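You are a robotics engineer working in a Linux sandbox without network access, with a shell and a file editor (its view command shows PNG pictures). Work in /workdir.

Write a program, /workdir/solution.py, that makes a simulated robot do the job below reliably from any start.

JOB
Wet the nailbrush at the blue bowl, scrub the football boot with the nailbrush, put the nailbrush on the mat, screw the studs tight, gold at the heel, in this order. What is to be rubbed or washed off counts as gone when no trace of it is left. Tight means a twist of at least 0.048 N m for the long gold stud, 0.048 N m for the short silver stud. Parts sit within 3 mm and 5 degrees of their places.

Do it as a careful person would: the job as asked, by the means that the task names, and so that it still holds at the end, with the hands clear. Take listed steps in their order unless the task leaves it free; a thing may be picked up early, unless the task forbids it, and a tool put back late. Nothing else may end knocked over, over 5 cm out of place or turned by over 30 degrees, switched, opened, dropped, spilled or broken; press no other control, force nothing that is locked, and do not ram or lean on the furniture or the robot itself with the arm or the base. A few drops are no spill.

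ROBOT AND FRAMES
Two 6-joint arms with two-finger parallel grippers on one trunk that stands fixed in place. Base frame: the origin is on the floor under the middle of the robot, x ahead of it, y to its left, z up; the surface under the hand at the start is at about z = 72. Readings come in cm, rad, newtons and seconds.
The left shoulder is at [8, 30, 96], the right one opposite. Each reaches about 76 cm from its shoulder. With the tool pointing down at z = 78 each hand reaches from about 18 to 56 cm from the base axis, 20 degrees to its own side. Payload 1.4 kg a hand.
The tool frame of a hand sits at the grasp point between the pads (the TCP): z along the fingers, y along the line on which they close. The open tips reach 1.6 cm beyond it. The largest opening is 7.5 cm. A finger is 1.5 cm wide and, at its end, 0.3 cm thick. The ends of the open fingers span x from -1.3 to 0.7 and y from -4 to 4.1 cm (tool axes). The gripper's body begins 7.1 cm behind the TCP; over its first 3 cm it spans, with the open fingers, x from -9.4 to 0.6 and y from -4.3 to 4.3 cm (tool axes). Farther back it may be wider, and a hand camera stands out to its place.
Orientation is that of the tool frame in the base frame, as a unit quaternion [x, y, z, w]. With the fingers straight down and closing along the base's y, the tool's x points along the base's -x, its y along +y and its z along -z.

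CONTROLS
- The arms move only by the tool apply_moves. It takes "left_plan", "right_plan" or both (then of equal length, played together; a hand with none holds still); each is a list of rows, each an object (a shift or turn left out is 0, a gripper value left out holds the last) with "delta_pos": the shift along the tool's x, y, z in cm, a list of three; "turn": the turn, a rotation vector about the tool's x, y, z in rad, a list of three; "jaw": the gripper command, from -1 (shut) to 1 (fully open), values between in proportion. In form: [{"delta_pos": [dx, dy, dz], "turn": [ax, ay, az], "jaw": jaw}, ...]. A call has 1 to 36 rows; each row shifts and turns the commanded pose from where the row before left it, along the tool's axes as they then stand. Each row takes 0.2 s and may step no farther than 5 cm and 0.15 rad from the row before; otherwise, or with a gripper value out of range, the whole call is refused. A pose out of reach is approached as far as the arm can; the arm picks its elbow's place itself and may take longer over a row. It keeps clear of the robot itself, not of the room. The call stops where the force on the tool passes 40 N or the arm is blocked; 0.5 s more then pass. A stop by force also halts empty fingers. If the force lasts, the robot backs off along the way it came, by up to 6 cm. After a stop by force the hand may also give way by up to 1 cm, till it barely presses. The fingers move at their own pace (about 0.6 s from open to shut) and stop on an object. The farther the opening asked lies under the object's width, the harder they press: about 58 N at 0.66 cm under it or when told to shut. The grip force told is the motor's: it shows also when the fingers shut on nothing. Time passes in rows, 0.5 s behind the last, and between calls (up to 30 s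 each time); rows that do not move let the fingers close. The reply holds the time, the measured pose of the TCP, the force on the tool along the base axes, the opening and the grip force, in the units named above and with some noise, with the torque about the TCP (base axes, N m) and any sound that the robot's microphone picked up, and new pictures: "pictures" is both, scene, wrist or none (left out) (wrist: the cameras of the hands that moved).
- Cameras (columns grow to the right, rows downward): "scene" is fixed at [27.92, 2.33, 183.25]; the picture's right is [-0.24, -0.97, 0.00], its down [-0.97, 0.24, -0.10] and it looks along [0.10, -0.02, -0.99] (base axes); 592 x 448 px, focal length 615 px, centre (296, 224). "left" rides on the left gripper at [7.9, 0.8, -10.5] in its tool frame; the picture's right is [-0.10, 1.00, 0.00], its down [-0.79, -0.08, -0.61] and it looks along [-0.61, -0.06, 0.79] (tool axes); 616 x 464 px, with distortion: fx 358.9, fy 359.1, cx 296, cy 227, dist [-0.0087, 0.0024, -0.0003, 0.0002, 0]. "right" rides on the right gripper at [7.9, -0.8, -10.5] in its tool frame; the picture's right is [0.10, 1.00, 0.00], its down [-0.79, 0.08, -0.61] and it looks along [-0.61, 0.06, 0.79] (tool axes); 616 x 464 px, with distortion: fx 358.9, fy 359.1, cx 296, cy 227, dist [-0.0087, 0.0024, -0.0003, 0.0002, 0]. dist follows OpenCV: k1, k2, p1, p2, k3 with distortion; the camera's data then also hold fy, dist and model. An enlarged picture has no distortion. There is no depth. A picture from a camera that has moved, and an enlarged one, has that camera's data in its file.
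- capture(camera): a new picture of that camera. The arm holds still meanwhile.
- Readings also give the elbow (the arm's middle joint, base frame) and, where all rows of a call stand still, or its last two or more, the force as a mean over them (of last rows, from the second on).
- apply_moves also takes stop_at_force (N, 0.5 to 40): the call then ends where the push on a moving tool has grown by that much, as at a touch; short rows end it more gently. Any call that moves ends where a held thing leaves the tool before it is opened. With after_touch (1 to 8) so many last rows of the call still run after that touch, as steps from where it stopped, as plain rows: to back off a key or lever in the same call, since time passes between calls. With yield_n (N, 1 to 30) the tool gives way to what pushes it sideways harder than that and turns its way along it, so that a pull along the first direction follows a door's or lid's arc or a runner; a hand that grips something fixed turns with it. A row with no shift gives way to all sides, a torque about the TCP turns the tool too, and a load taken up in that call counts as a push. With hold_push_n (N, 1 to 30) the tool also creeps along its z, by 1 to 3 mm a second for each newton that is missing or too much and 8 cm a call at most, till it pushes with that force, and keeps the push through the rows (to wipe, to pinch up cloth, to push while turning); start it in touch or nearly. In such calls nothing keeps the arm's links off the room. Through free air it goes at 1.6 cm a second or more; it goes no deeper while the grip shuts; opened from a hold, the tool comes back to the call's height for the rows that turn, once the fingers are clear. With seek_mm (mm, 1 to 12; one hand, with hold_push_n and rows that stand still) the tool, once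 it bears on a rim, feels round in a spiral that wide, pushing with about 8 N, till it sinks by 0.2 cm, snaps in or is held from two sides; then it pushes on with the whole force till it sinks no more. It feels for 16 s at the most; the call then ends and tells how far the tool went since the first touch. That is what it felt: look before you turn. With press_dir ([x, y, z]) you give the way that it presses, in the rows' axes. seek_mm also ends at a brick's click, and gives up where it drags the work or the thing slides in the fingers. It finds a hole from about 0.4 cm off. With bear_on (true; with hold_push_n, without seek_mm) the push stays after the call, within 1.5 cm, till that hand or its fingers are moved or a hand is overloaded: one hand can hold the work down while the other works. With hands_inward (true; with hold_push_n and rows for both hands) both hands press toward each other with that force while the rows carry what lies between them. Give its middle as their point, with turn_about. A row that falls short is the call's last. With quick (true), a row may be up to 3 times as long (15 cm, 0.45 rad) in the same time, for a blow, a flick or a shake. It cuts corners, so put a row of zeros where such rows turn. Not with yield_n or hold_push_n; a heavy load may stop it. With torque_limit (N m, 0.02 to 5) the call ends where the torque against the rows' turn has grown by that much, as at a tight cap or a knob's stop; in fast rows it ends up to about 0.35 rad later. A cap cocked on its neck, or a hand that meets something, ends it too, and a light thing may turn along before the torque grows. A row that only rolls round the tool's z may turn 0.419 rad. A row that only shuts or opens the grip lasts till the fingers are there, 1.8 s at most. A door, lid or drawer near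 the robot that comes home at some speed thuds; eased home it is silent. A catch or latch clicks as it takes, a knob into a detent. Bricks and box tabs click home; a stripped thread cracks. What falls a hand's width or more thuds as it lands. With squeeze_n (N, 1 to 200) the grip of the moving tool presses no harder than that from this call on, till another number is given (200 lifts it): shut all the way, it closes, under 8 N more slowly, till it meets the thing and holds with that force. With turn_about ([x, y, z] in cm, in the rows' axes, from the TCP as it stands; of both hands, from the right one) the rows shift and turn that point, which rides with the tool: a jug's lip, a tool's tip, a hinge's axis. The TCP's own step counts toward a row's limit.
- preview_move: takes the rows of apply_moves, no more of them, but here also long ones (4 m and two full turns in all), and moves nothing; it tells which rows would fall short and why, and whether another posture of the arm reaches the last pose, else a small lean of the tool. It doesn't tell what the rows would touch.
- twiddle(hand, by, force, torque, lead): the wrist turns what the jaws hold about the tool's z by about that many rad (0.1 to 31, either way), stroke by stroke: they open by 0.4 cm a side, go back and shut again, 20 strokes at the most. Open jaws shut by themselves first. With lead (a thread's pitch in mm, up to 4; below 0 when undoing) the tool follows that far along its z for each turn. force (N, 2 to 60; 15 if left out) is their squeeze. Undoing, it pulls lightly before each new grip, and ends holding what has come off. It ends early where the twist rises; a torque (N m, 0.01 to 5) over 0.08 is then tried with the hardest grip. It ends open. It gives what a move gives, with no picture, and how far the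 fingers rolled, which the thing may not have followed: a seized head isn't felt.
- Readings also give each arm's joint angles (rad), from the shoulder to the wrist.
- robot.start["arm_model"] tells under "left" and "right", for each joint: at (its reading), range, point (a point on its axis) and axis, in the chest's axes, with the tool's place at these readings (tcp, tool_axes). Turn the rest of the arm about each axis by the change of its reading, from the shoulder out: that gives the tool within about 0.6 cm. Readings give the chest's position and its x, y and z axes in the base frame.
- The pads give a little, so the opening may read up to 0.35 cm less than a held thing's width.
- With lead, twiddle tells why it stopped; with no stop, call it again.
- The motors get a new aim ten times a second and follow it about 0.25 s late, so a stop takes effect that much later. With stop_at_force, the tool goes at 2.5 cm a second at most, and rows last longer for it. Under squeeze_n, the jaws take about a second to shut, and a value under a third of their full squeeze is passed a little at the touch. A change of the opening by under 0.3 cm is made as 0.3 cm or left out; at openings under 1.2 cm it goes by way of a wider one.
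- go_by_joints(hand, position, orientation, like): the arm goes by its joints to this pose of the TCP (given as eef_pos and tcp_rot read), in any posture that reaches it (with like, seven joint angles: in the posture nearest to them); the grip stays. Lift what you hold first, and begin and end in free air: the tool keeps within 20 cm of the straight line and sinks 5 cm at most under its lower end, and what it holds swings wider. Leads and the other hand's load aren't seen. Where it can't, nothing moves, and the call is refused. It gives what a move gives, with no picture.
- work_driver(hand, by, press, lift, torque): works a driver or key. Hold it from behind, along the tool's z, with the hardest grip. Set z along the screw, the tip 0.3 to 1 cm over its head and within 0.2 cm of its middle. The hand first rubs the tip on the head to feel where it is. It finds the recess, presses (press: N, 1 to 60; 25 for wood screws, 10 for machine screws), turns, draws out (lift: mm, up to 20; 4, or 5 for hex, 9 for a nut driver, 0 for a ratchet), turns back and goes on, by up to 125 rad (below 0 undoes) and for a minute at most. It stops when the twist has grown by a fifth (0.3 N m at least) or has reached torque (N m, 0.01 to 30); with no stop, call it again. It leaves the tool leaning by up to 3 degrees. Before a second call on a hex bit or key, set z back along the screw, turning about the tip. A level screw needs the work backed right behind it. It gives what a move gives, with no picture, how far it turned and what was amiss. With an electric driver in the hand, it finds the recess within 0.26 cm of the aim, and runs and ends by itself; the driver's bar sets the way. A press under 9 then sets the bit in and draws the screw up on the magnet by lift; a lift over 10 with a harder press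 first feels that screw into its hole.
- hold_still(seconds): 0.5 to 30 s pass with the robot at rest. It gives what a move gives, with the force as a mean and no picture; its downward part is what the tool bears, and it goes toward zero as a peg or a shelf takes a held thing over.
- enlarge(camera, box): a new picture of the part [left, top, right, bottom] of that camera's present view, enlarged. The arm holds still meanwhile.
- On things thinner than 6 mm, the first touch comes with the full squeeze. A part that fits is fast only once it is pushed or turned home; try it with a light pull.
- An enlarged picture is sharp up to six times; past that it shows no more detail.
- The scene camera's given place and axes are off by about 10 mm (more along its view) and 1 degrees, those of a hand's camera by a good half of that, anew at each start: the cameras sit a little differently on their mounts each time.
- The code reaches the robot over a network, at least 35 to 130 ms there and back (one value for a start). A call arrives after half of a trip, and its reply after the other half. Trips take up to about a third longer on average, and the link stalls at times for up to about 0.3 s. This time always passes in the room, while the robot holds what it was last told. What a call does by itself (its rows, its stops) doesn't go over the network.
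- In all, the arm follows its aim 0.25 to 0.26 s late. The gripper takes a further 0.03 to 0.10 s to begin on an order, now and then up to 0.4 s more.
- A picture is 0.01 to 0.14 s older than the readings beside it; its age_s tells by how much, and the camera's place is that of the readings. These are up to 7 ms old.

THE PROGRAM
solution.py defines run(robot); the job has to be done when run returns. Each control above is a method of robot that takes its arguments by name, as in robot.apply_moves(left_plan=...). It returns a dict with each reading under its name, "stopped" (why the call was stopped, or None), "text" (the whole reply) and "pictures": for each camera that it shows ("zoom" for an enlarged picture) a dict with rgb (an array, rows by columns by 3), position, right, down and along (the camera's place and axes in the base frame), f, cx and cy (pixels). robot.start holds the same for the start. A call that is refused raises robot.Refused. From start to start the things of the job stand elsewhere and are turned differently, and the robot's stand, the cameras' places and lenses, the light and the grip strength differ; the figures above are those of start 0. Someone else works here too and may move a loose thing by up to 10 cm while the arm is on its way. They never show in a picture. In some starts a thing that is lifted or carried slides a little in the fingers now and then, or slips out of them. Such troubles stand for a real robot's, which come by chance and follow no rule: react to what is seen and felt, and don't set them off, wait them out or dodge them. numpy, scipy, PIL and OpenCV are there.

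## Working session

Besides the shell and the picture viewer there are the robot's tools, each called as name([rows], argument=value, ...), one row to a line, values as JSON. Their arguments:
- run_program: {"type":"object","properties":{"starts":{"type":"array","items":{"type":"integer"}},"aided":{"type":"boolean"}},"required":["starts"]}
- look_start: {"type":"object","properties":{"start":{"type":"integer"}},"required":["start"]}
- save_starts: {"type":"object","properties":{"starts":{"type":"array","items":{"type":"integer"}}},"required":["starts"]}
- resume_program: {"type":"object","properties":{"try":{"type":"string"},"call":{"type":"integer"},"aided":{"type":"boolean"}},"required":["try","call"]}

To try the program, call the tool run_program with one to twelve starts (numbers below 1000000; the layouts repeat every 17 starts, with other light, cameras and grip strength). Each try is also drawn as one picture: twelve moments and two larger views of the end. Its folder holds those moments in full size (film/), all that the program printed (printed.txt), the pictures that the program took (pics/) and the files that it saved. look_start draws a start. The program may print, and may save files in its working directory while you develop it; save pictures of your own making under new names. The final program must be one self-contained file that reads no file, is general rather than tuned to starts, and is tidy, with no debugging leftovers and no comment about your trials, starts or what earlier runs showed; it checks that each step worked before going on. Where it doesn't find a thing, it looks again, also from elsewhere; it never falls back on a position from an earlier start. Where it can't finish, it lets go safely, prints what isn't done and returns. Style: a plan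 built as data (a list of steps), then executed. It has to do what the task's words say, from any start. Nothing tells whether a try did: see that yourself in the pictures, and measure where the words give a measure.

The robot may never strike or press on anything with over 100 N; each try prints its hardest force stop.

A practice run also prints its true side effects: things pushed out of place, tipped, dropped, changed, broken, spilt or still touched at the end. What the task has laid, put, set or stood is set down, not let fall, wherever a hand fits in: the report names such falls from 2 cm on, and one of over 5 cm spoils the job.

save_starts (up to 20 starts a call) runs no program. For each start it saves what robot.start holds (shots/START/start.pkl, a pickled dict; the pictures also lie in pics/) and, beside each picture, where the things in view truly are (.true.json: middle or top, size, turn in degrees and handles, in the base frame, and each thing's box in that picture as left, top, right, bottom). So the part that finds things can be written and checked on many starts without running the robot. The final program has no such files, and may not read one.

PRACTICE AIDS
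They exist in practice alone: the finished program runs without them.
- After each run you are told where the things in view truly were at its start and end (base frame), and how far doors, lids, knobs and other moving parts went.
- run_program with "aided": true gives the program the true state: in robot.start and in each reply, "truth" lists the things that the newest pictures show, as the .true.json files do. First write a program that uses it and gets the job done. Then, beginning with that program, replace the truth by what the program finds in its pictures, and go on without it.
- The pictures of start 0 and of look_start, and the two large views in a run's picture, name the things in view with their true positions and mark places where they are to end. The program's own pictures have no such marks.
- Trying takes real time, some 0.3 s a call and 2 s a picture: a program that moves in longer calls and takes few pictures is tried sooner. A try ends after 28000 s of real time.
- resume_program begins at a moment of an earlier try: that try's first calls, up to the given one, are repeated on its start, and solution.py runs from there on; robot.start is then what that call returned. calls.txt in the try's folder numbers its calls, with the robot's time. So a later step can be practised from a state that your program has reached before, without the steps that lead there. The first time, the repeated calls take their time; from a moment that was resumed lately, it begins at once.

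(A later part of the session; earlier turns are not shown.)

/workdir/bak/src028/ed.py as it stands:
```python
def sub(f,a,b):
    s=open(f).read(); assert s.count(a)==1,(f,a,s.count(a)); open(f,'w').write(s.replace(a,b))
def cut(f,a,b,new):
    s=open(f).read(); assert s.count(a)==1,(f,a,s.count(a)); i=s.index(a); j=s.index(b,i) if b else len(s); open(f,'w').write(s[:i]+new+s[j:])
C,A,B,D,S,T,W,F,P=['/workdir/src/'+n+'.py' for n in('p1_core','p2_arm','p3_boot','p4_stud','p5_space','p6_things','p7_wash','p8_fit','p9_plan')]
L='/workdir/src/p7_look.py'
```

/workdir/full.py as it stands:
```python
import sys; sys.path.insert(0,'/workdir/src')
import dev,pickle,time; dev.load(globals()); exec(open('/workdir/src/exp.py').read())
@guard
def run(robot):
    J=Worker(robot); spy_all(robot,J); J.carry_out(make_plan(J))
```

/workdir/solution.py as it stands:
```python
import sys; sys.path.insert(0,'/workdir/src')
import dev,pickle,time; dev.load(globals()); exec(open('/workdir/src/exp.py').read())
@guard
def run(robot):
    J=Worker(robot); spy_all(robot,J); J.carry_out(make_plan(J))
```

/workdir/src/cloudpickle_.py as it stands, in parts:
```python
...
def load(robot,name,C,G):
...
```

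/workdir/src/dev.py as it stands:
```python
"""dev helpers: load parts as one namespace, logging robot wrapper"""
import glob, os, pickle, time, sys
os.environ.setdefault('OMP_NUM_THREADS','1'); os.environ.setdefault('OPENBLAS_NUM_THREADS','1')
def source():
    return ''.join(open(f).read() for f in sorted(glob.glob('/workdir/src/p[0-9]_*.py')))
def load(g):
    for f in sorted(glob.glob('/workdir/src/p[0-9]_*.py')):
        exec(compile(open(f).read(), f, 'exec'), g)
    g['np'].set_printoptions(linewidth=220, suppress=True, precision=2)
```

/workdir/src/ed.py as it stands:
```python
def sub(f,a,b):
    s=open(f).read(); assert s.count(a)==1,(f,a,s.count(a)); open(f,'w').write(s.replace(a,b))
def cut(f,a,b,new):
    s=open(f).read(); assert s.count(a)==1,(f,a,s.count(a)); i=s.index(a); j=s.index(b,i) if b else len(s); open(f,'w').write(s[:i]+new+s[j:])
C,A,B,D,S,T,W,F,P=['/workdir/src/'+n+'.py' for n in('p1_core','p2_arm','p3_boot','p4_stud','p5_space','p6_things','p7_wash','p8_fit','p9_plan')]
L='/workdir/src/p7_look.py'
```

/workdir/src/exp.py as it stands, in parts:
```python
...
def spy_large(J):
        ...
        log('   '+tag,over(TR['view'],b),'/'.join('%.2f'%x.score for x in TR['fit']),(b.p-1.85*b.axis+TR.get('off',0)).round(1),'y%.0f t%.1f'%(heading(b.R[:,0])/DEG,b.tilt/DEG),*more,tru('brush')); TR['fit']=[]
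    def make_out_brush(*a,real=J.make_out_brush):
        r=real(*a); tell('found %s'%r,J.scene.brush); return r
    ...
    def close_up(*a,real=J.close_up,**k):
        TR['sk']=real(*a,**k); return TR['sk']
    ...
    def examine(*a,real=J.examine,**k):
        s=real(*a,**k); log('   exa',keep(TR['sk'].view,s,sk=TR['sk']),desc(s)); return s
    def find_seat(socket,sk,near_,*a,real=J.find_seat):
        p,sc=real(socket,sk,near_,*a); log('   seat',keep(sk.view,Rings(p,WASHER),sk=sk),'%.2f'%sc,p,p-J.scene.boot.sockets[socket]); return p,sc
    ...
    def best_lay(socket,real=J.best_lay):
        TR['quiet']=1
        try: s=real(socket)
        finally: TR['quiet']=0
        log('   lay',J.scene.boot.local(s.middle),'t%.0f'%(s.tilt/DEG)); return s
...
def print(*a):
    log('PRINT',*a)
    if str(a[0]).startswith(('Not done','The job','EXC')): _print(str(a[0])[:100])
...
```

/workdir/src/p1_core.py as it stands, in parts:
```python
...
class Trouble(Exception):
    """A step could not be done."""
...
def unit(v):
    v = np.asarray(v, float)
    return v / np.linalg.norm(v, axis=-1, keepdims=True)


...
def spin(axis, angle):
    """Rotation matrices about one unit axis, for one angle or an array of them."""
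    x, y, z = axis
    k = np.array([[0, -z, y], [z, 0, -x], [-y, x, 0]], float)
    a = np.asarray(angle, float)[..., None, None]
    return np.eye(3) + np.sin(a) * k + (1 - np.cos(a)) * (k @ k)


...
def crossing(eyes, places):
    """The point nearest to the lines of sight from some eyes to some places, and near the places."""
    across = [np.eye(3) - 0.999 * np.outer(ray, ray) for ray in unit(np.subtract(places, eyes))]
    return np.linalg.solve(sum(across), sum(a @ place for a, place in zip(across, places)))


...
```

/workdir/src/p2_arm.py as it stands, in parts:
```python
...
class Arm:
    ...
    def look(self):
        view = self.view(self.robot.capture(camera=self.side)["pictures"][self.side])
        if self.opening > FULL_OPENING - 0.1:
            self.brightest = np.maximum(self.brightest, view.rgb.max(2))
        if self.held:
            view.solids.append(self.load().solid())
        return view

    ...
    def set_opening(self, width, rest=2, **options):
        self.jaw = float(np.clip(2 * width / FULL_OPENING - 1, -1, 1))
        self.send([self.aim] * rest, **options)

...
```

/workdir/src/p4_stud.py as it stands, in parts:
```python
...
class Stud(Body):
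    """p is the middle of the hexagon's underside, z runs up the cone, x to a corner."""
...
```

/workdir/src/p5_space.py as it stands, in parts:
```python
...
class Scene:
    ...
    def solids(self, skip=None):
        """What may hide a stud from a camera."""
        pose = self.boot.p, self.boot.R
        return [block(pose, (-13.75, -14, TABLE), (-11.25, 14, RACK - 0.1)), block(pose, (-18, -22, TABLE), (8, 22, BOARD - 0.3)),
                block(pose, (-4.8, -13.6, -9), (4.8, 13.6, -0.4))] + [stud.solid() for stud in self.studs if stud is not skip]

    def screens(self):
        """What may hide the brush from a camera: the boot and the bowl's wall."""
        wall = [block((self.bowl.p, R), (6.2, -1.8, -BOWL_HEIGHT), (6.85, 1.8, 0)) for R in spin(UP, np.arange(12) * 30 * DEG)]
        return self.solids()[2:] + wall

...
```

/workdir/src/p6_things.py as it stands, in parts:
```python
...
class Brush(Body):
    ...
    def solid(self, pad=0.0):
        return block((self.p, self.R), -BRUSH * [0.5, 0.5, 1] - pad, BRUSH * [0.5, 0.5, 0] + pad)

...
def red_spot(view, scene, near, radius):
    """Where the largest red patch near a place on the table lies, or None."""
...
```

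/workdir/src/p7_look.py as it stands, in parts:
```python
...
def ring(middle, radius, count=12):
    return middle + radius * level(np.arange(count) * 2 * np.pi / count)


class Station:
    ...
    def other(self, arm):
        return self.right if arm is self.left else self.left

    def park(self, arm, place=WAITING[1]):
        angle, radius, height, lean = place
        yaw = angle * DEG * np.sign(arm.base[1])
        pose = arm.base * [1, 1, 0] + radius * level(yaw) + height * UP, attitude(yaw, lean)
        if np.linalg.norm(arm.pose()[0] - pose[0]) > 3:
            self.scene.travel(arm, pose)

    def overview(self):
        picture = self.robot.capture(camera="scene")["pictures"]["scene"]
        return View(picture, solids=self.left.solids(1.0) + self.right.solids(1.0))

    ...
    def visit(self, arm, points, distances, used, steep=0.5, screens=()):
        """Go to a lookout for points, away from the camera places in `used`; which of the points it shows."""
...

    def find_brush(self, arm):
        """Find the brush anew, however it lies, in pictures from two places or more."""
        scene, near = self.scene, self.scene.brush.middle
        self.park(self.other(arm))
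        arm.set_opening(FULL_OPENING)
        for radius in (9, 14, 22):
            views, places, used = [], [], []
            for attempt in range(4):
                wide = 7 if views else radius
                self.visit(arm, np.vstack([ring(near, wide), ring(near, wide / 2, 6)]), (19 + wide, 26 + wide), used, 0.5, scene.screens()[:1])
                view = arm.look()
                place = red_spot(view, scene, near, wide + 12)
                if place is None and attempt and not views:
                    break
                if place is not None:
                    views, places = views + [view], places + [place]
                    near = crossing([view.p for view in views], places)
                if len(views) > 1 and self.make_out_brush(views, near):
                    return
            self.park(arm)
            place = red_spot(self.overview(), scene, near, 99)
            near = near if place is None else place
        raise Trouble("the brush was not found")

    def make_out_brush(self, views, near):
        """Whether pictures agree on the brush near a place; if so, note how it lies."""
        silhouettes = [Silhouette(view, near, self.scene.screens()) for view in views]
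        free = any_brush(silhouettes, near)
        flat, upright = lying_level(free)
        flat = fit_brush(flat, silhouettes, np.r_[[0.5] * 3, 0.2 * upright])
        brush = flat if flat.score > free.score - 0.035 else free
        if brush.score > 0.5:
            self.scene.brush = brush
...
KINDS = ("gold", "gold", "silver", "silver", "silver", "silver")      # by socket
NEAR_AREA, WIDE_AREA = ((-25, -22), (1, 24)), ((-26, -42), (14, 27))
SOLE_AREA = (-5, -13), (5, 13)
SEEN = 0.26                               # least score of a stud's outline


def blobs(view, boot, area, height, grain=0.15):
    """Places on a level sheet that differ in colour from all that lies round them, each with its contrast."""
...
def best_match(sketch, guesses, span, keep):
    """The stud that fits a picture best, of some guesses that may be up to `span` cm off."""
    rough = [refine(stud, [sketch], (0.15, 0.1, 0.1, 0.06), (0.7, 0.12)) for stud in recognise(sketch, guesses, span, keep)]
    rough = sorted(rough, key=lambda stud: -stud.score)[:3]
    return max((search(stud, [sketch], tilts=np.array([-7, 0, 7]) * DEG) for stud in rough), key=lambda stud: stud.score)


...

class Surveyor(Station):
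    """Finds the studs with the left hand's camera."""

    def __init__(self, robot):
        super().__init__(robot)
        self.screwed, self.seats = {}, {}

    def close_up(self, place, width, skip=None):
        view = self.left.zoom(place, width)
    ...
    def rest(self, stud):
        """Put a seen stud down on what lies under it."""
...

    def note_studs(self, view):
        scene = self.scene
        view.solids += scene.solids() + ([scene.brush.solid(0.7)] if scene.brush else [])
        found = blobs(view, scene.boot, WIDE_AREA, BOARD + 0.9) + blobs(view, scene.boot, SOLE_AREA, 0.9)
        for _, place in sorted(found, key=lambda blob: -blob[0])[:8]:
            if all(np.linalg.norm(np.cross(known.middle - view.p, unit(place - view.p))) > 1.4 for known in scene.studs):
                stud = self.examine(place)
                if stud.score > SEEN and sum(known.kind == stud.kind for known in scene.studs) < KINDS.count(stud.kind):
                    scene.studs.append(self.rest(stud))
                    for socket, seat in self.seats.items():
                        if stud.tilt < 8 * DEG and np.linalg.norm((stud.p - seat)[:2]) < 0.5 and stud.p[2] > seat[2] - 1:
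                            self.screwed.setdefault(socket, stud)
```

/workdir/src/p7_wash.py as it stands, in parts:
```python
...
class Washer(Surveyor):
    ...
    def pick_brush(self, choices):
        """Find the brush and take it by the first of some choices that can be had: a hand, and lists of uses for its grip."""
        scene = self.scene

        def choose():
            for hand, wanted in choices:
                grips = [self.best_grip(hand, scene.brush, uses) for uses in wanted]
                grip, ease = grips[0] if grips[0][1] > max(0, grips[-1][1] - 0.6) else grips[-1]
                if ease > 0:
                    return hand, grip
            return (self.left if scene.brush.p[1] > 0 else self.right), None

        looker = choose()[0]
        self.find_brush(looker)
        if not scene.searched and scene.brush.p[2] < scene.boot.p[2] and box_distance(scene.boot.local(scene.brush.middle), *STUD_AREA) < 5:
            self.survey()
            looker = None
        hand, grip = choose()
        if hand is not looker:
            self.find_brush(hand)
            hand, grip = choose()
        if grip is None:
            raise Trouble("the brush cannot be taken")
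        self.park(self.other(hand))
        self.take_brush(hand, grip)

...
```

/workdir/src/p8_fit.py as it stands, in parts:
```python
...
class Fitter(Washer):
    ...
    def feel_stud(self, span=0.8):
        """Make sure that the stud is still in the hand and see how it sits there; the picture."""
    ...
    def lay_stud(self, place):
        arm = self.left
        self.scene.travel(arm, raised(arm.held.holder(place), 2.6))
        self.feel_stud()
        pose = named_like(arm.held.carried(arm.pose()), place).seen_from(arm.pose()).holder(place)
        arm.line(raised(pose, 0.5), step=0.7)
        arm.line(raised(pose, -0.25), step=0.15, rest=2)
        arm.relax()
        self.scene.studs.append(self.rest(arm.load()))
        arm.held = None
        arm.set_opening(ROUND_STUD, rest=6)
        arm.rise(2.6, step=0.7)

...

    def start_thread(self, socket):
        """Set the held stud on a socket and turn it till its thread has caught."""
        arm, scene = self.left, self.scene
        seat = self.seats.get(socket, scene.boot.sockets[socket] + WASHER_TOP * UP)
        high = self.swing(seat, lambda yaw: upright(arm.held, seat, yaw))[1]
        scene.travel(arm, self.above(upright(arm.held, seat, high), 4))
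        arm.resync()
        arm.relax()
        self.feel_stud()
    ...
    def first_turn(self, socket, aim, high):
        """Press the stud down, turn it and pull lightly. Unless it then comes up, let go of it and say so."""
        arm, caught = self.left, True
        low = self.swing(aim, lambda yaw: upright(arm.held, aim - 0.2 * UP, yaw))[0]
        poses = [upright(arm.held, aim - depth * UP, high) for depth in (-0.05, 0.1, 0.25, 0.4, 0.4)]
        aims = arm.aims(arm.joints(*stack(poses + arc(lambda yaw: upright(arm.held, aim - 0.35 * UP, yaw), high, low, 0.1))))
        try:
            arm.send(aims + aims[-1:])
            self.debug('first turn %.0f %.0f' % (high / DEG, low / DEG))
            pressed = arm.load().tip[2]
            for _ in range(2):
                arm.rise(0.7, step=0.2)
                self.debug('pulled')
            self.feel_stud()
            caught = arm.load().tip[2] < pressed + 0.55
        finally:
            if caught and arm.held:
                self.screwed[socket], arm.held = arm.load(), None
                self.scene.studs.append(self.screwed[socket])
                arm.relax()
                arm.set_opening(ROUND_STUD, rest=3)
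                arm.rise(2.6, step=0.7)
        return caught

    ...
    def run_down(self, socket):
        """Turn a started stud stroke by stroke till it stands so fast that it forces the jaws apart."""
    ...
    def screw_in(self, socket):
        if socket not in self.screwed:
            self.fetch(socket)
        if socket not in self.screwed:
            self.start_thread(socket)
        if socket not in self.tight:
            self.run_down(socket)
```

```bash
cd /workdir; mkdir -p bak/src029a && cp src/*.py bak/src029a/; cat > /tmp/e.py <<'E'
exec(open('/workdir/src/ed.py').read())
cut(L,'''    def find_brush(self, arm):''','''    def make_out_brush''','''    def find_brush(self, arm):
        """Find the brush anew with a hand's camera, or else with the other one's; the hand that saw it."""
        for looker in (arm, self.other(arm)):
            if not looker.held and self.look_for_brush(looker):
                return looker
        raise Trouble("the brush was not found")

    def look_for_brush(self, arm):
        """Whether pictures from two places or more show the brush, however it lies."""
        scene, near = self.scene, self.scene.brush.middle
        self.park(self.other(arm))
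        arm.set_opening(FULL_OPENING)
        for radius in (9, 14, 22):
            views, places, used = [], [], []
            for attempt in range(4):
                wide = 7 if views else radius
                self.visit(arm, np.vstack([ring(near, wide), ring(near, wide / 2, 6)]), (19 + wide, 26 + wide), used, 0.5, scene.screens()[:1])
                view = arm.look()
                place = red_spot(view, scene, near, wide + 12)
                if place is None and attempt and not views:
                    break
                if place is not None:
                    views, places = views + [view], places + [place]
                    near = crossing([view.p for view in views], places)
                if len(views) > 1 and self.make_out_brush(views, near):
                    return True
            self.park(arm)
            place = red_spot(self.overview(), scene, near, 99)
            near = near if place is None else place
        return False

''')
sub(W,'''        looker = choose()[0]
        self.find_brush(looker)
''','''        looker = self.find_brush(choose()[0])
''')
sub(L,'''SEEN = 0.26                               # least score of a stud's outline
''','''DOUBTFUL, SEEN, SURE = 0.21, 0.26, 0.34   # scores of a stud's outline
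''')
cut(L,'''    def note_studs(self, view):''',None,'''    def note_studs(self, view):
        """Add the new studs that a picture shows; doubtful ones only if they show from another side as well."""
        scene, doubtful = self.scene, []
        view.solids += scene.solids() + ([scene.brush.solid(0.7)] if scene.brush else [])
        found = blobs(view, scene.boot, WIDE_AREA, BOARD + 0.9) + blobs(view, scene.boot, SOLE_AREA, 0.9)
        for _, place in sorted(found, key=lambda blob: -blob[0])[:8]:
            if all(np.linalg.norm(np.cross(known.middle - view.p, unit(place - view.p))) > 1.4 for known in scene.studs + doubtful):
                stud = self.examine(place)
                height = stud.p[2]
                grounded = abs(self.rest(stud).p[2] - height) < 1.2
                if grounded and stud.score > SURE:
                    self.add_stud(stud)
                elif grounded and stud.score > DOUBTFUL:
                    doubtful.append(stud)
        for stud in sorted(doubtful, key=lambda stud: -stud.score):
            if self.missing(stud.kind):
                self.visit(self.left, ring(stud.middle, 2.5), (16, 21, 28, 36), [view.p], 0.5, scene.solids())
                seen = self.examine(stud.middle, stud)
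                if seen.score > SEEN and np.linalg.norm(seen.middle - stud.middle) < 1.3:
                    self.add_stud(self.rest(max(seen, stud, key=lambda stud: stud.score)))

    def missing(self, kind):
        return sum(stud.kind == kind for stud in self.scene.studs) < KINDS.count(kind)

    def add_stud(self, stud):
        """Note a stud, and count it as started if it stands in a socket of its kind."""
        if self.missing(stud.kind):
            self.scene.studs.append(stud)
            for socket, seat in self.seats.items():
                if KINDS[socket] == stud.kind and stands_at(stud, seat):
                    self.screwed.setdefault(socket, stud)
''')
sub(L,'''class Surveyor(Station):''','''def stands_at(stud, seat):
    return stud.tilt < 8 * DEG and np.linalg.norm((stud.p - seat)[:2]) < 0.5 and abs(stud.p[2] - seat[2]) < 1.0


class Surveyor(Station):''')
sub(F,'''        self.feel_stud()
        found, score = self.find_seat(socket, self.close_up(seat, 3.5), seat)
''','''        self.feel_stud()
        if self.occupied(socket, seat):
            return
        found, score = self.find_seat(socket, self.close_up(seat, 3.5), seat)
''')
sub(F,'''    def start_thread(self, socket):''','''    def occupied(self, socket, seat):
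        """Whether a stud that was lost stands in a socket already; if so, count it as started."""
        if socket not in self.seats:
            return False
        sketch = self.close_up(seat + UP, 5)
        sketch.view.solids.append(self.left.load().solid())
        stud = best_match(sketch, [Stud(KINDS[socket], seat + 0.45 * UP, spin(UP, yaw * DEG)) for yaw in (0, 15, 30, 45)], 0.4, 3)
        self.debug('occupied %.2f %s' % (stud.score, stands_at(stud, seat)))
        if stud.score > SURE and stands_at(stud, seat):
            self.screwed[socket] = stud
            self.scene.studs = [known for known in self.scene.studs if np.linalg.norm(known.p - stud.p) > 1.5] + [stud]
        return socket in self.screwed

    def start_thread(self, socket):''')
sub(F,'''            pressed = arm.load().tip[2]
''','''            pressed = min(arm.load().tip[2], aim[2] + 0.1)
''')
sub(F,'''        if socket not in self.tight:
            self.run_down(socket)''','''        if self.left.held:
            self.lay_stud(self.best_lay(socket))
        if socket not in self.tight:
            self.run_down(socket)''')
E
python3 /tmp/e.py; cat src/smoke.py; grep -n "def lookouts" -A22 src/p5_space.py | head -5
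```

```text
import runpy,pickle,sys
class R:
    start=pickle.load(open('/workdir/shots/3/start.pkl','rb'))
    class Refused(Exception): pass
    def _r(self,**k): return dict(self.start)
    apply_moves=go_by_joints=capture=enlarge=hold_still=_r
runpy.run_path('/workdir/solution.py')['run'](R())
143:    def lookouts(self, arm, points, distances, steep=0.5):
144-        """Postures in free air for looking down at points; the camera's places; which points each one shows."""
145-        target, (place, axes) = points.mean(0), arm.camera()
146-        for rolls in ((0,), (0, -0.7, 0.7, -1.4, 1.4)):
147-            grid = np.array(list(itertools.product(np.arange(-1.2, 1.21, 0.2), np.arange(-0.3, 1.0, 0.15), distances, rolls,
```

```bash
cd /workdir; cat > build.py <<'E'
import sys,re; sys.path.insert(0,'/workdir/src'); import dev
s=''.join(l for l in dev.source().splitlines(True) if 'self.debug(' not in l)
open(sys.argv[1],'w').write(s)
E
python3 build.py /tmp/final.py; wc /tmp/final.py; python3 -m pyflakes /tmp/final.py 2>&1 | head; cp full.py solution.py; cd /tmp/start3 && timeout 100 python3 /workdir/src/smoke.py; tail -5 log.txt | cut -c1-200; mkdir -p /workdir/bak/src029; cp /workdir/src/*.py /workdir/bak/src029/
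```

```text
  2593  15558 129994 /tmp/final.py
python3.13: No module named pyflakes
Not done: find the boot, the bowl, the brush and the mat; calibrate the left hand; calibrate the rig
TROUBLE Trouble('the left arm did not get there') ['withdraw:47', 'park:29', 'travel:141']
PRINT clear the hands: the left arm did not get there
FAILED clear the hands t 0.0 cpu 1
FROZEN state02.pkl at call 46
PRINT Not done: find the boot, the bowl, the brush and the mat; calibrate the left hand; calibrate the right hand; wet the brush at the bowl; scrub the boot; put the brush on the mat; calibrate the le
```

```bash
cd /workdir; cat > lint.py <<'E'
import sys,ast,builtins,symtable,re
src=open(sys.argv[1]).read(); top=symtable.symtable(src,'f','exec')
defined={s.get_name() for s in top.get_symbols() if s.is_assigned() or s.is_imported() or s.is_namespace()}
used=set()
def walk(t):
    for s in t.get_symbols():
        if s.is_referenced() and (s.is_global() or t is top): used.add(s.get_name())
    for c in t.get_children(): walk(c)
walk(top)
print('undefined',used-defined-set(dir(builtins))); print('unused globals',defined-used-{'run'})
tree=ast.parse(src); attrs={n.attr for n in ast.walk(tree) if isinstance(n,ast.Attribute) and isinstance(n.ctx,ast.Load)}
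stores={n.attr for n in ast.walk(tree) if isinstance(n,ast.Attribute) and isinstance(n.ctx,ast.Store)}
meth={f.name for c in tree.body if isinstance(c,ast.ClassDef) for f in c.body if isinstance(f,ast.FunctionDef)}
print('unused methods',{m for m in meth-attrs if not m.startswith('__')}); print('stored never read',stores-attrs)
selfs={n.attr for n in ast.walk(tree) if isinstance(n,ast.Attribute) and isinstance(n.value,ast.Name) and n.value.id in('self','arm','scene','boot','worker')}
cls={t.id for c in tree.body if isinstance(c,ast.ClassDef) for f in c.body if isinstance(f,ast.Assign) for t in f.targets}
print('unknown attrs',selfs-meth-stores-cls)
for f in ast.walk(tree):
    if isinstance(f,ast.FunctionDef):
        st={n.id for n in ast.walk(f) if isinstance(n,ast.Name) and isinstance(n.ctx,ast.Store)}|{a.arg for a in f.args.args}
        ld={n.id for n in ast.walk(f) if isinstance(n,ast.Name) and isinstance(n.ctx,ast.Load)}
        u={x for x in st-ld if x not in('_','self')}
        if u: print('unused in',f.name,u)
print('long lines',sum(len(l)>130 for l in src.split('\n')), max(len(l) for l in src.split('\n')))
E
python3 lint.py /tmp/final.py
```

```text
undefined set()
unused globals {'ROUNDING'}
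unused methods set()
stored never read {'force', 'reply'}
unknown attrs set()
unused in stows {'arm'}
unused in find_seat {'socket'}
long lines 19 154
```

run_program(starts=[119,120,121,122,123,124,127,128,129,131,132,134], aided=true)

```text
start 119: the program ran to its end; ended at 2141 s after 1061 calls; force stops 0; side effects: none; picture: runs/029_start119/film.png
truly, at the start (base frame, cm): nailbrush middle [37.1, -24.2, 74.1], turned 94.0 degrees; blue bowl middle [54.9, -23.9, 74.5], turned -18.0 degrees; football boot middle [50.0, 9.0, 82.0], turned -90.0 degrees; mat top [36.5, -25.0, 72.3], turned -90.0 degrees; long gold stud middle [40.4, 15.7, 74.1], turned -122.0 degrees; long gold stud middle [28.1, 5.3, 72.8], turned 9.0 degrees; short silver stud middle [35.8, 26.9, 73.9], turned 66.0 degrees; short silver stud middle [37.5, 11.5, 74.3], turned -39.0 degrees; short silver stud middle [41.5, 4.5, 73.9], turned 89.0 degrees; short silver stud middle [42.5, -9.2, 73.9], turned 153.0 degrees; iron shoe last middle [50.0, 9.0, 79.0], turned -90.0 degrees; small green work board middle [45.0, 9.0, 72.9], turned -90.0 degrees; leaflet middle [80.9, 43.5, 85.3], turned -90.0 degrees
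truly, at the end (base frame, cm): nailbrush middle [36.7, -25.1, 74.1], turned -70.0 degrees; blue bowl middle [54.9, -23.9, 74.5], turned -18.0 degrees; football boot middle [50.0, 9.0, 82.0], turned -91.0 degrees; mat top [36.5, -25.0, 72.3], turned -90.0 degrees; long gold stud middle [52.1, 18.7, 87.1], turned 16.0 degrees; long gold stud middle [48.0, 18.7, 87.1], turned 16.0 degrees; short silver stud middle [46.9, 0.6, 86.9], turned 92.0 degrees; short silver stud middle [53.3, 6.2, 86.9], turned 125.0 degrees; short silver stud middle [52.4, 0.5, 86.9], turned -122.0 degrees; short silver stud middle [42.8, -8.9, 73.7], turned 154.0 degrees
Not done: screw a silver stud tight in the near middle socket

start 120: the program ran to its end; ended at 2307 s after 1071 calls; force stops 0; side effects: none; picture: runs/029_start120/film.png
truly, at the start (base frame, cm): nailbrush middle [31.9, -20.1, 74.1], turned 90.0 degrees; blue bowl middle [54.4, -24.8, 74.5], turned -122.0 degrees; football boot middle [50.0, 14.0, 82.0], turned -90.0 degrees; mat top [36.5, -20.0, 72.3], turned -90.0 degrees; long gold stud middle [32.5, 24.6, 74.1], turned -175.0 degrees; long gold stud middle [32.5, 12.6, 74.1], turned -98.0 degrees; short silver stud middle [42.7, 31.4, 73.9], turned 116.0 degrees; short silver stud middle [40.4, 21.9, 73.9], turned 146.0 degrees; short silver stud middle [32.6, 3.8, 73.9], turned 123.0 degrees; short silver stud middle [43.1, -1.1, 73.9], turned 108.0 degrees; iron shoe last middle [50.0, 14.0, 79.0], turned -90.0 degrees; small green work board middle [45.0, 14.0, 72.9], turned -90.0 degrees
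truly, at the end (base frame, cm): nailbrush middle [36.0, -20.7, 74.1], turned -71.0 degrees; blue bowl middle [54.4, -24.8, 74.5], turned -122.0 degrees; football boot middle [50.0, 14.0, 82.0], turned -90.0 degrees; mat top [36.5, -20.0, 72.3], turned -90.0 degrees; long gold stud middle [48.0, 23.7, 87.1], turned 23.0 degrees; long gold stud middle [52.1, 23.7, 87.1], turned 144.0 degrees; short silver stud middle [52.6, 5.5, 86.9], turned -117.0 degrees; short silver stud middle [47.1, 11.2, 86.9], turned -84.0 degrees; short silver stud middle [47.1, 5.5, 86.9], turned -60.0 degrees; short silver stud middle [53.4, 11.2, 86.9], turned -111.0 degrees
The job is done.

start 121: the program ran to its end; ended at 2260 s after 1036 calls; force stops 0; side effects: none; picture: runs/029_start121/film.png
truly, at the start (base frame, cm): nailbrush middle [42.3, -8.2, 74.1], turned 34.0 degrees; blue bowl middle [71.9, -10.8, 74.5], turned 80.0 degrees; football boot middle [60.0, 24.0, 82.0], turned -90.0 degrees; mat top [46.5, -10.0, 72.3], turned -90.0 degrees; long gold stud middle [42.9, 33.0, 74.1], turned 57.0 degrees; long gold stud middle [51.4, 22.9, 74.1], turned -152.0 degrees; short silver stud middle [49.2, 42.2, 73.9], turned 137.0 degrees; short silver stud middle [44.8, 25.6, 73.9], turned -148.0 degrees; short silver stud middle [40.8, 18.9, 73.0], turned 118.0 degrees; short silver stud middle [49.6, 7.4, 73.9], turned 40.0 degrees; small green work board middle [55.0, 24.0, 72.9], turned -90.0 degrees; iron shoe last middle [60.0, 24.0, 79.0], turned -90.0 degrees
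truly, at the end (base frame, cm): nailbrush middle [46.3, -9.9, 74.1], turned 90.0 degrees; blue bowl middle [71.9, -10.8, 74.5], turned 80.0 degrees; football boot middle [60.3, 23.9, 82.0], turned -90.0 degrees; mat top [46.5, -10.0, 72.3], turned -90.0 degrees; long gold stud middle [62.4, 33.6, 87.1], turned -145.0 degrees; long gold stud middle [58.3, 33.7, 87.1], turned 34.0 degrees; short silver stud middle [62.9, 15.4, 86.9], turned -105.0 degrees; short silver stud middle [57.4, 21.2, 86.9], turned 21.0 degrees; short silver stud middle [63.7, 21.1, 86.9], turned -99.0 degrees; short silver stud middle [57.4, 15.5, 86.9], turned -165.0 degrees
The job is done.

start 122: the program ran to its end; ended at 2349 s after 1168 calls; force stops 0; side effects: none; picture: runs/029_start122/film.png
truly, at the start (base frame, cm): nailbrush middle [38.0, -23.5, 74.1], turned 91.0 degrees; blue bowl middle [58.7, -20.3, 74.5], turned -5.0 degrees; football boot middle [50.0, 14.0, 82.0], turned -90.0 degrees; mat top [36.5, -20.0, 72.3], turned -90.0 degrees; long gold stud middle [33.5, 24.5, 73.8], turned -76.0 degrees; long gold stud middle [40.5, 8.6, 74.1], turned -23.0 degrees; short silver stud middle [35.3, 30.7, 73.9], turned -113.0 degrees; short silver stud middle [39.5, 19.3, 73.9], turned 62.0 degrees; short silver stud middle [35.4, 2.2, 73.8], turned 48.0 degrees; short silver stud middle [48.4, -1.2, 73.9], turned -46.0 degrees; iron shoe last middle [50.0, 14.0, 79.0], turned -90.0 degrees; small green work board middle [45.0, 14.0, 72.9], turned -90.0 degrees
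truly, at the end (base frame, cm): nailbrush middle [36.6, -21.5, 74.1], turned 61.0 degrees; blue bowl middle [58.7, -20.3, 74.5], turned -5.0 degrees; football boot middle [49.9, 14.2, 82.0], turned -90.0 degrees; mat top [36.5, -20.0, 72.3], turned -90.0 degrees; long gold stud middle [47.8, 23.9, 87.1], turned 172.0 degrees; long gold stud middle [51.9, 23.9, 87.1], turned 117.0 degrees; short silver stud middle [52.5, 5.7, 86.9], turned -29.0 degrees; short silver stud middle [47.0, 11.4, 86.9], turned -145.0 degrees; short silver stud middle [53.3, 11.4, 86.9], turned -20.0 degrees; short silver stud middle [47.0, 5.7, 86.9], turned 27.0 degrees
The job is done.

start 123: the program ran to its end; ended at 2631 s after 1323 calls; force stops 0; side effects: none; picture: runs/029_start123/film.png
truly, at the start (base frame, cm): nailbrush middle [42.9, -14.5, 74.1], turned -25.0 degrees; blue bowl middle [70.3, -14.5, 74.5], turned -104.0 degrees; football boot middle [60.0, 19.0, 82.0], turned -90.0 degrees; mat top [46.5, -15.0, 72.3], turned -90.0 degrees; long gold stud middle [52.2, 33.4, 74.1], turned -178.0 degrees; long gold stud middle [44.9, 15.6, 74.1], turned 124.0 degrees; short silver stud middle [37.1, 38.7, 72.8], turned 124.0 degrees; short silver stud middle [45.2, 22.2, 73.9], turned 110.0 degrees; short silver stud middle [47.5, 11.5, 74.3], turned -22.0 degrees; short silver stud middle [44.2, 5.9, 73.9], turned 123.0 degrees; small green work board middle [55.0, 19.0, 72.9], turned -90.0 degrees; iron shoe last middle [60.0, 19.0, 79.0], turned -90.0 degrees
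truly, at the end (base frame, cm): nailbrush middle [46.2, -14.7, 74.1], turned 100.0 degrees; blue bowl middle [70.3, -14.5, 74.5], turned -104.0 degrees; football boot middle [60.4, 19.0, 82.0], turned -90.0 degrees; mat top [46.5, -15.0, 72.3], turned -90.0 degrees; long gold stud middle [58.2, 28.7, 87.1], turned -31.0 degrees; long gold stud middle [62.3, 28.7, 87.1], turned -162.0 degrees; short silver stud middle [57.5, 16.2, 86.9], turned -149.0 degrees; short silver stud middle [57.5, 10.5, 86.9], turned -110.0 degrees; short silver stud middle [63.8, 16.2, 86.9], turned 134.0 degrees; short silver stud middle [63.0, 10.5, 86.9], turned -53.0 degrees
The job is done.

start 124: the program ran to its end; ended at 2515 s after 1204 calls; force stops 0; side effects: none; picture: runs/029_start124/film.png
truly, at the start (base frame, cm): nailbrush middle [35.1, -18.9, 74.1], turned 28.0 degrees; blue bowl middle [51.5, -18.5, 74.5], turned 93.0 degrees; football boot middle [50.0, 14.0, 82.0], turned -90.0 degrees; mat top [36.5, -20.0, 72.3], turned -90.0 degrees; long gold stud middle [32.2, 24.1, 74.1], turned -54.0 degrees; long gold stud middle [39.8, 8.4, 74.1], turned 130.0 degrees; short silver stud middle [36.3, 29.4, 73.9], turned 139.0 degrees; short silver stud middle [40.3, 20.3, 73.7], turned 79.0 degrees; short silver stud middle [32.7, 6.8, 73.9], turned -57.0 degrees; short silver stud middle [41.9, 1.4, 73.9], turned -159.0 degrees; iron shoe last middle [50.0, 14.0, 79.0], turned -90.0 degrees; small green work board middle [45.0, 14.0, 72.9], turned -90.0 degrees
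truly, at the end (base frame, cm): nailbrush middle [35.9, -21.8, 74.1], turned -61.0 degrees; blue bowl middle [51.5, -18.5, 74.5], turned 93.0 degrees; football boot middle [50.2, 13.9, 82.0], turned -90.0 degrees; mat top [36.5, -20.0, 72.3], turned -90.0 degrees; long gold stud middle [52.3, 23.6, 87.1], turned 23.0 degrees; long gold stud middle [48.2, 23.6, 87.1], turned -98.0 degrees; short silver stud middle [53.6, 11.1, 86.9], turned 155.0 degrees; short silver stud middle [47.3, 11.1, 86.9], turned -86.0 degrees; short silver stud middle [52.8, 5.4, 86.9], turned 122.0 degrees; short silver stud middle [47.3, 5.4, 86.9], turned -61.0 degrees
The job is done.

start 127: the program ran to its end; ended at 2447 s after 1131 calls; force stops 0; side effects: none; picture: runs/029_start127/film.png
truly, at the start (base frame, cm): nailbrush middle [33.8, -25.6, 74.1], turned 159.0 degrees; blue bowl middle [53.2, -28.6, 74.5], turned 167.0 degrees; football boot middle [50.0, 9.0, 82.0], turned -90.0 degrees; mat top [36.5, -25.0, 72.3], turned -90.0 degrees; long gold stud middle [42.1, 14.1, 74.1], turned -19.0 degrees; long gold stud middle [33.4, 7.5, 74.1], turned 151.0 degrees; short silver stud middle [30.5, 17.4, 73.0], turned 116.0 degrees; short silver stud middle [33.7, 12.5, 73.9], turned 63.0 degrees; short silver stud middle [30.8, -1.6, 73.0], turned 59.0 degrees; short silver stud middle [34.4, -4.0, 73.9], turned 67.0 degrees; iron shoe last middle [50.0, 9.0, 79.0], turned -90.0 degrees; small green work board middle [45.0, 9.0, 72.9], turned -90.0 degrees; leaflet middle [80.9, 43.5, 85.3], turned -90.0 degrees
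truly, at the end (base frame, cm): nailbrush middle [36.5, -27.7, 74.1], turned 119.0 degrees; blue bowl middle [53.2, -28.6, 74.5], turned 167.0 degrees; football boot middle [50.1, 9.0, 82.0], turned -90.0 degrees; mat top [36.5, -25.0, 72.3], turned -90.0 degrees; long gold stud middle [52.2, 18.7, 87.1], turned 137.0 degrees; long gold stud middle [48.1, 18.7, 87.1], turned -45.0 degrees; short silver stud middle [47.2, 6.2, 86.9], turned -119.0 degrees; short silver stud middle [52.7, 0.5, 86.9], turned -135.0 degrees; short silver stud middle [53.5, 6.2, 86.9], turned -14.0 degrees; short silver stud middle [47.2, 0.5, 86.9], turned -125.0 degrees
The job is done.

start 128: the program ran to its end; ended at 2567 s after 1290 calls; force stops 1, the hardest at 40 N; side effects: none; picture: runs/029_start128/film.png
truly, at the start (base frame, cm): nailbrush middle [49.9, -21.1, 74.1], turned -95.0 degrees; blue bowl middle [67.5, -19.1, 74.5], turned -146.0 degrees; football boot middle [60.0, 14.0, 82.0], turned -90.0 degrees; mat top [46.5, -20.0, 72.3], turned -90.0 degrees; long gold stud middle [43.1, 19.2, 74.1], turned 49.0 degrees; long gold stud middle [40.9, 11.9, 73.2], turned -125.0 degrees; short silver stud middle [42.2, 31.0, 73.9], turned 104.0 degrees; short silver stud middle [44.7, 14.3, 73.7], turned 96.0 degrees; short silver stud middle [52.0, 9.0, 73.9], turned 109.0 degrees; short silver stud middle [42.4, 1.5, 73.9], turned -145.0 degrees; small green work board middle [55.0, 14.0, 72.9], turned -90.0 degrees; iron shoe last middle [60.0, 14.0, 79.0], turned -90.0 degrees
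truly, at the end (base frame, cm): nailbrush middle [45.7, -19.5, 74.1], turned 138.0 degrees; blue bowl middle [67.5, -19.1, 74.5], turned -146.0 degrees; football boot middle [60.3, 14.1, 82.0], turned -90.0 degrees; mat top [46.5, -20.0, 72.3], turned -90.0 degrees; long gold stud middle [62.3, 23.8, 87.1], turned -156.0 degrees; long gold stud middle [58.2, 23.8, 87.1], turned 40.0 degrees; short silver stud middle [63.7, 11.3, 86.9], turned -119.0 degrees; short silver stud middle [57.4, 11.3, 86.9], turned 70.0 degrees; short silver stud middle [63.0, 5.6, 86.9], turned -127.0 degrees; short silver stud middle [57.5, 5.6, 86.9], turned 5.0 degrees
The job is done.

start 129: the program ran to its end; ended at 2733 s after 1438 calls; force stops 3, the hardest at 40 N; side effects: none; picture: runs/029_start129/film.png
truly, at the start (base frame, cm): nailbrush middle [44.0, -20.1, 74.1], turned -69.0 degrees; blue bowl middle [58.6, -23.8, 74.5], turned -49.0 degrees; football boot middle [60.0, 9.0, 82.0], turned -90.0 degrees; mat top [46.5, -25.0, 72.3], turned -90.0 degrees; long gold stud middle [39.4, 16.0, 72.8], turned -117.0 degrees; long gold stud middle [51.6, 4.3, 74.1], turned -42.0 degrees; short silver stud middle [37.4, 30.5, 72.8], turned 27.0 degrees; short silver stud middle [51.7, 11.3, 73.9], turned 140.0 degrees; short silver stud middle [42.9, 1.0, 73.9], turned -115.0 degrees; short silver stud middle [48.3, -7.5, 73.9], turned 60.0 degrees; small green work board middle [55.0, 9.0, 72.9], turned -90.0 degrees; iron shoe last middle [60.0, 9.0, 79.0], turned -90.0 degrees
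truly, at the end (base frame, cm): nailbrush middle [45.7, -26.1, 74.1], turned -111.0 degrees; blue bowl middle [58.7, -23.8, 74.5], turned -50.0 degrees; football boot middle [60.3, 9.0, 82.0], turned -90.0 degrees; mat top [46.5, -25.0, 72.3], turned -90.0 degrees; long gold stud middle [58.2, 18.7, 87.1], turned -101.0 degrees; long gold stud middle [62.3, 18.7, 87.1], turned 77.0 degrees; short silver stud middle [57.4, 6.2, 86.9], turned 156.0 degrees; short silver stud middle [63.7, 6.2, 86.9], turned -124.0 degrees; short silver stud middle [57.4, 0.5, 86.9], turned 55.0 degrees; short silver stud middle [62.9, 0.5, 86.9], turned -136.0 degrees
The job is done.

start 131: the program ran to its end; ended at 2323 s after 1110 calls; force stops 0; side effects: none; picture: runs/029_start131/film.png
truly, at the start (base frame, cm): nailbrush middle [40.7, -17.7, 74.1], turned -82.0 degrees; blue bowl middle [55.0, -13.6, 74.5], turned -66.0 degrees; football boot middle [55.0, 19.0, 82.0], turned -90.0 degrees; mat top [41.5, -15.0, 72.3], turned -90.0 degrees; long gold stud middle [45.0, 34.3, 74.1], turned -12.0 degrees; long gold stud middle [45.7, 17.1, 74.1], turned 75.0 degrees; short silver stud middle [44.5, 40.1, 73.9], turned -133.0 degrees; short silver stud middle [37.4, 24.9, 73.9], turned -94.0 degrees; short silver stud middle [33.7, 15.8, 73.0], turned -149.0 degrees; short silver stud middle [37.3, 5.5, 73.9], turned 50.0 degrees; small green work board middle [50.0, 19.0, 72.9], turned -90.0 degrees; iron shoe last middle [55.0, 19.0, 79.0], turned -90.0 degrees
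truly, at the end (base frame, cm): nailbrush middle [41.2, -15.3, 74.1], turned 121.0 degrees; blue bowl middle [55.0, -13.6, 74.5], turned -67.0 degrees; football boot middle [55.1, 19.0, 82.0], turned -90.0 degrees; mat top [41.5, -15.0, 72.3], turned -90.0 degrees; long gold stud middle [57.2, 28.7, 87.1], turned 90.0 degrees; long gold stud middle [53.1, 28.7, 87.1], turned -151.0 degrees; short silver stud middle [58.5, 16.2, 86.9], turned 17.0 degrees; short silver stud middle [57.7, 10.5, 86.9], turned 70.0 degrees; short silver stud middle [52.2, 16.2, 86.9], turned -16.0 degrees; short silver stud middle [52.2, 10.5, 86.9], turned -172.0 degrees
The job is done.

start 132: the program ran to its end; ended at 2548 s after 1225 calls; force stops 0; side effects: none; picture: runs/029_start132/film.png
truly, at the start (base frame, cm): nailbrush middle [49.6, -16.2, 74.1], turned 115.0 degrees; blue bowl middle [68.0, -17.5, 74.5], turned 27.0 degrees; football boot middle [60.0, 19.0, 82.0], turned -90.0 degrees; mat top [46.5, -15.0, 72.3], turned -90.0 degrees; long gold stud middle [39.4, 30.0, 72.8], turned -42.0 degrees; long gold stud middle [44.1, 19.9, 74.1], turned 154.0 degrees; short silver stud middle [54.6, 37.9, 73.9], turned -127.0 degrees; short silver stud middle [40.7, 24.3, 73.0], turned 68.0 degrees; short silver stud middle [51.6, 14.4, 73.9], turned 113.0 degrees; short silver stud middle [43.1, 5.0, 73.9], turned 136.0 degrees; small green work board middle [55.0, 19.0, 72.9], turned -90.0 degrees; iron shoe last middle [60.0, 19.0, 79.0], turned -90.0 degrees
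truly, at the end (base frame, cm): nailbrush middle [46.6, -14.9, 74.1], turned 110.0 degrees; blue bowl middle [68.0, -17.5, 74.5], turned 27.0 degrees; football boot middle [60.4, 19.0, 82.0], turned -90.0 degrees; mat top [46.5, -15.0, 72.3], turned -90.0 degrees; long gold stud middle [58.3, 28.7, 87.1], turned -32.0 degrees; long gold stud middle [62.4, 28.7, 87.1], turned -30.0 degrees; short silver stud middle [63.8, 16.2, 86.9], turned 14.0 degrees; short silver stud middle [57.5, 10.5, 86.9], turned -171.0 degrees; short silver stud middle [63.0, 10.5, 86.9], turned -115.0 degrees; short silver stud middle [57.5, 16.2, 86.9], turned -43.0 degrees
The job is done.

start 134: the program ran to its end; ended at 2598 s after 1214 calls; force stops 0; side effects: none; picture: runs/029_start134/film.png
truly, at the start (base frame, cm): nailbrush middle [29.7, -15.2, 74.1], turned -66.0 degrees; blue bowl middle [54.0, -19.3, 74.5], turned 116.0 degrees; football boot middle [45.0, 19.0, 82.0], turned -90.0 degrees; mat top [31.5, -15.0, 72.3], turned -90.0 degrees; long gold stud middle [37.1, 33.0, 74.1], turned -173.0 degrees; long gold stud middle [28.9, 21.8, 73.8], turned -104.0 degrees; short silver stud middle [41.4, 36.9, 73.9], turned 136.0 degrees; short silver stud middle [36.1, 24.2, 73.9], turned -71.0 degrees; short silver stud middle [37.1, 14.2, 73.9], turned 88.0 degrees; short silver stud middle [31.6, 3.7, 73.9], turned -28.0 degrees; iron shoe last middle [45.0, 19.0, 79.0], turned -90.0 degrees; small green work board middle [40.0, 19.0, 72.9], turned -90.0 degrees; leaflet middle [75.9, 8.5, 85.3], turned -90.0 degrees; leaflet middle [75.9, 53.5, 85.3], turned -90.0 degrees
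truly, at the end (base frame, cm): nailbrush middle [31.2, -15.2, 74.1], turned 71.0 degrees; blue bowl middle [54.0, -19.3, 74.5], turned 116.0 degrees; football boot middle [45.4, 19.1, 82.0], turned -90.0 degrees; mat top [31.5, -15.0, 72.3], turned -90.0 degrees; long gold stud middle [47.4, 28.8, 87.1], turned 29.0 degrees; long gold stud middle [43.3, 28.8, 87.1], turned -122.0 degrees; short silver stud middle [42.5, 16.3, 86.9], turned -22.0 degrees; short silver stud middle [42.5, 10.6, 86.9], turned 63.0 degrees; short silver stud middle [48.8, 16.3, 86.9], turned -167.0 degrees; short silver stud middle [48.0, 10.6, 86.9], turned -174.0 degrees
The job is done.
```

```bash
cd /workdir; for d in runs/029_*; do echo $d left:$(grep -c "held thing left" $d/log.txt) thud:$(grep -c "thud" $d/log.txt) leant:$(grep -c "leant" $d/log.txt) BUG:$(grep -c "^BUG" $d/log.txt); grep "^TROUBLE" $d/log.txt | cut -c1-190 | uniq -c | head -8; done
```

```text
runs/029_start119 left:0 thud:0 leant:0 BUG:0
     12 TROUBLE Trouble('no silver stud can be taken') ['screw_in:401', 'fetch:230']
runs/029_start120 left:0 thud:0 leant:0 BUG:0
runs/029_start121 left:0 thud:0 leant:0 BUG:0
runs/029_start122 left:0 thud:0 leant:0 BUG:0
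runs/029_start123 left:0 thud:0 leant:0 BUG:0
runs/029_start124 left:0 thud:0 leant:0 BUG:0
runs/029_start127 left:0 thud:0 leant:0 BUG:0
runs/029_start128 left:0 thud:0 leant:0 BUG:0
      1 TROUBLE Trouble('the stud is not where it was') ['screw_in:401', 'fetch:231', 'take_stud:169']
runs/029_start129 left:9 thud:0 leant:0 BUG:0
      1 TROUBLE Stopped('stopped in row 11 (left hand): the held thing left the tool; the commanded pose is now the measured one') ['screw_in:407', 'run_down:392', 'turn:354', 'follow:208', 'send:18
      1 TROUBLE Stopped('stopped in row 10 (left hand): the held thing left the tool; the commanded pose is now the measured one') ['screw_in:407', 'run_down:392', 'turn:354', 'follow:208', 'send:18
      1 TROUBLE Stopped('stopped in row 11 (left hand): the held thing left the tool; the commanded pose is now the measured one') ['screw_in:407', 'run_down:392', 'turn:354', 'follow:208', 'send:18
runs/029_start131 left:0 thud:0 leant:0 BUG:0
runs/029_start132 left:0 thud:0 leant:0 BUG:0
runs/029_start134 left:0 thud:0 leant:0 BUG:0
      1 TROUBLE Trouble('the stud is not where it was') ['screw_in:401', 'fetch:231', 'take_stud:169']
```

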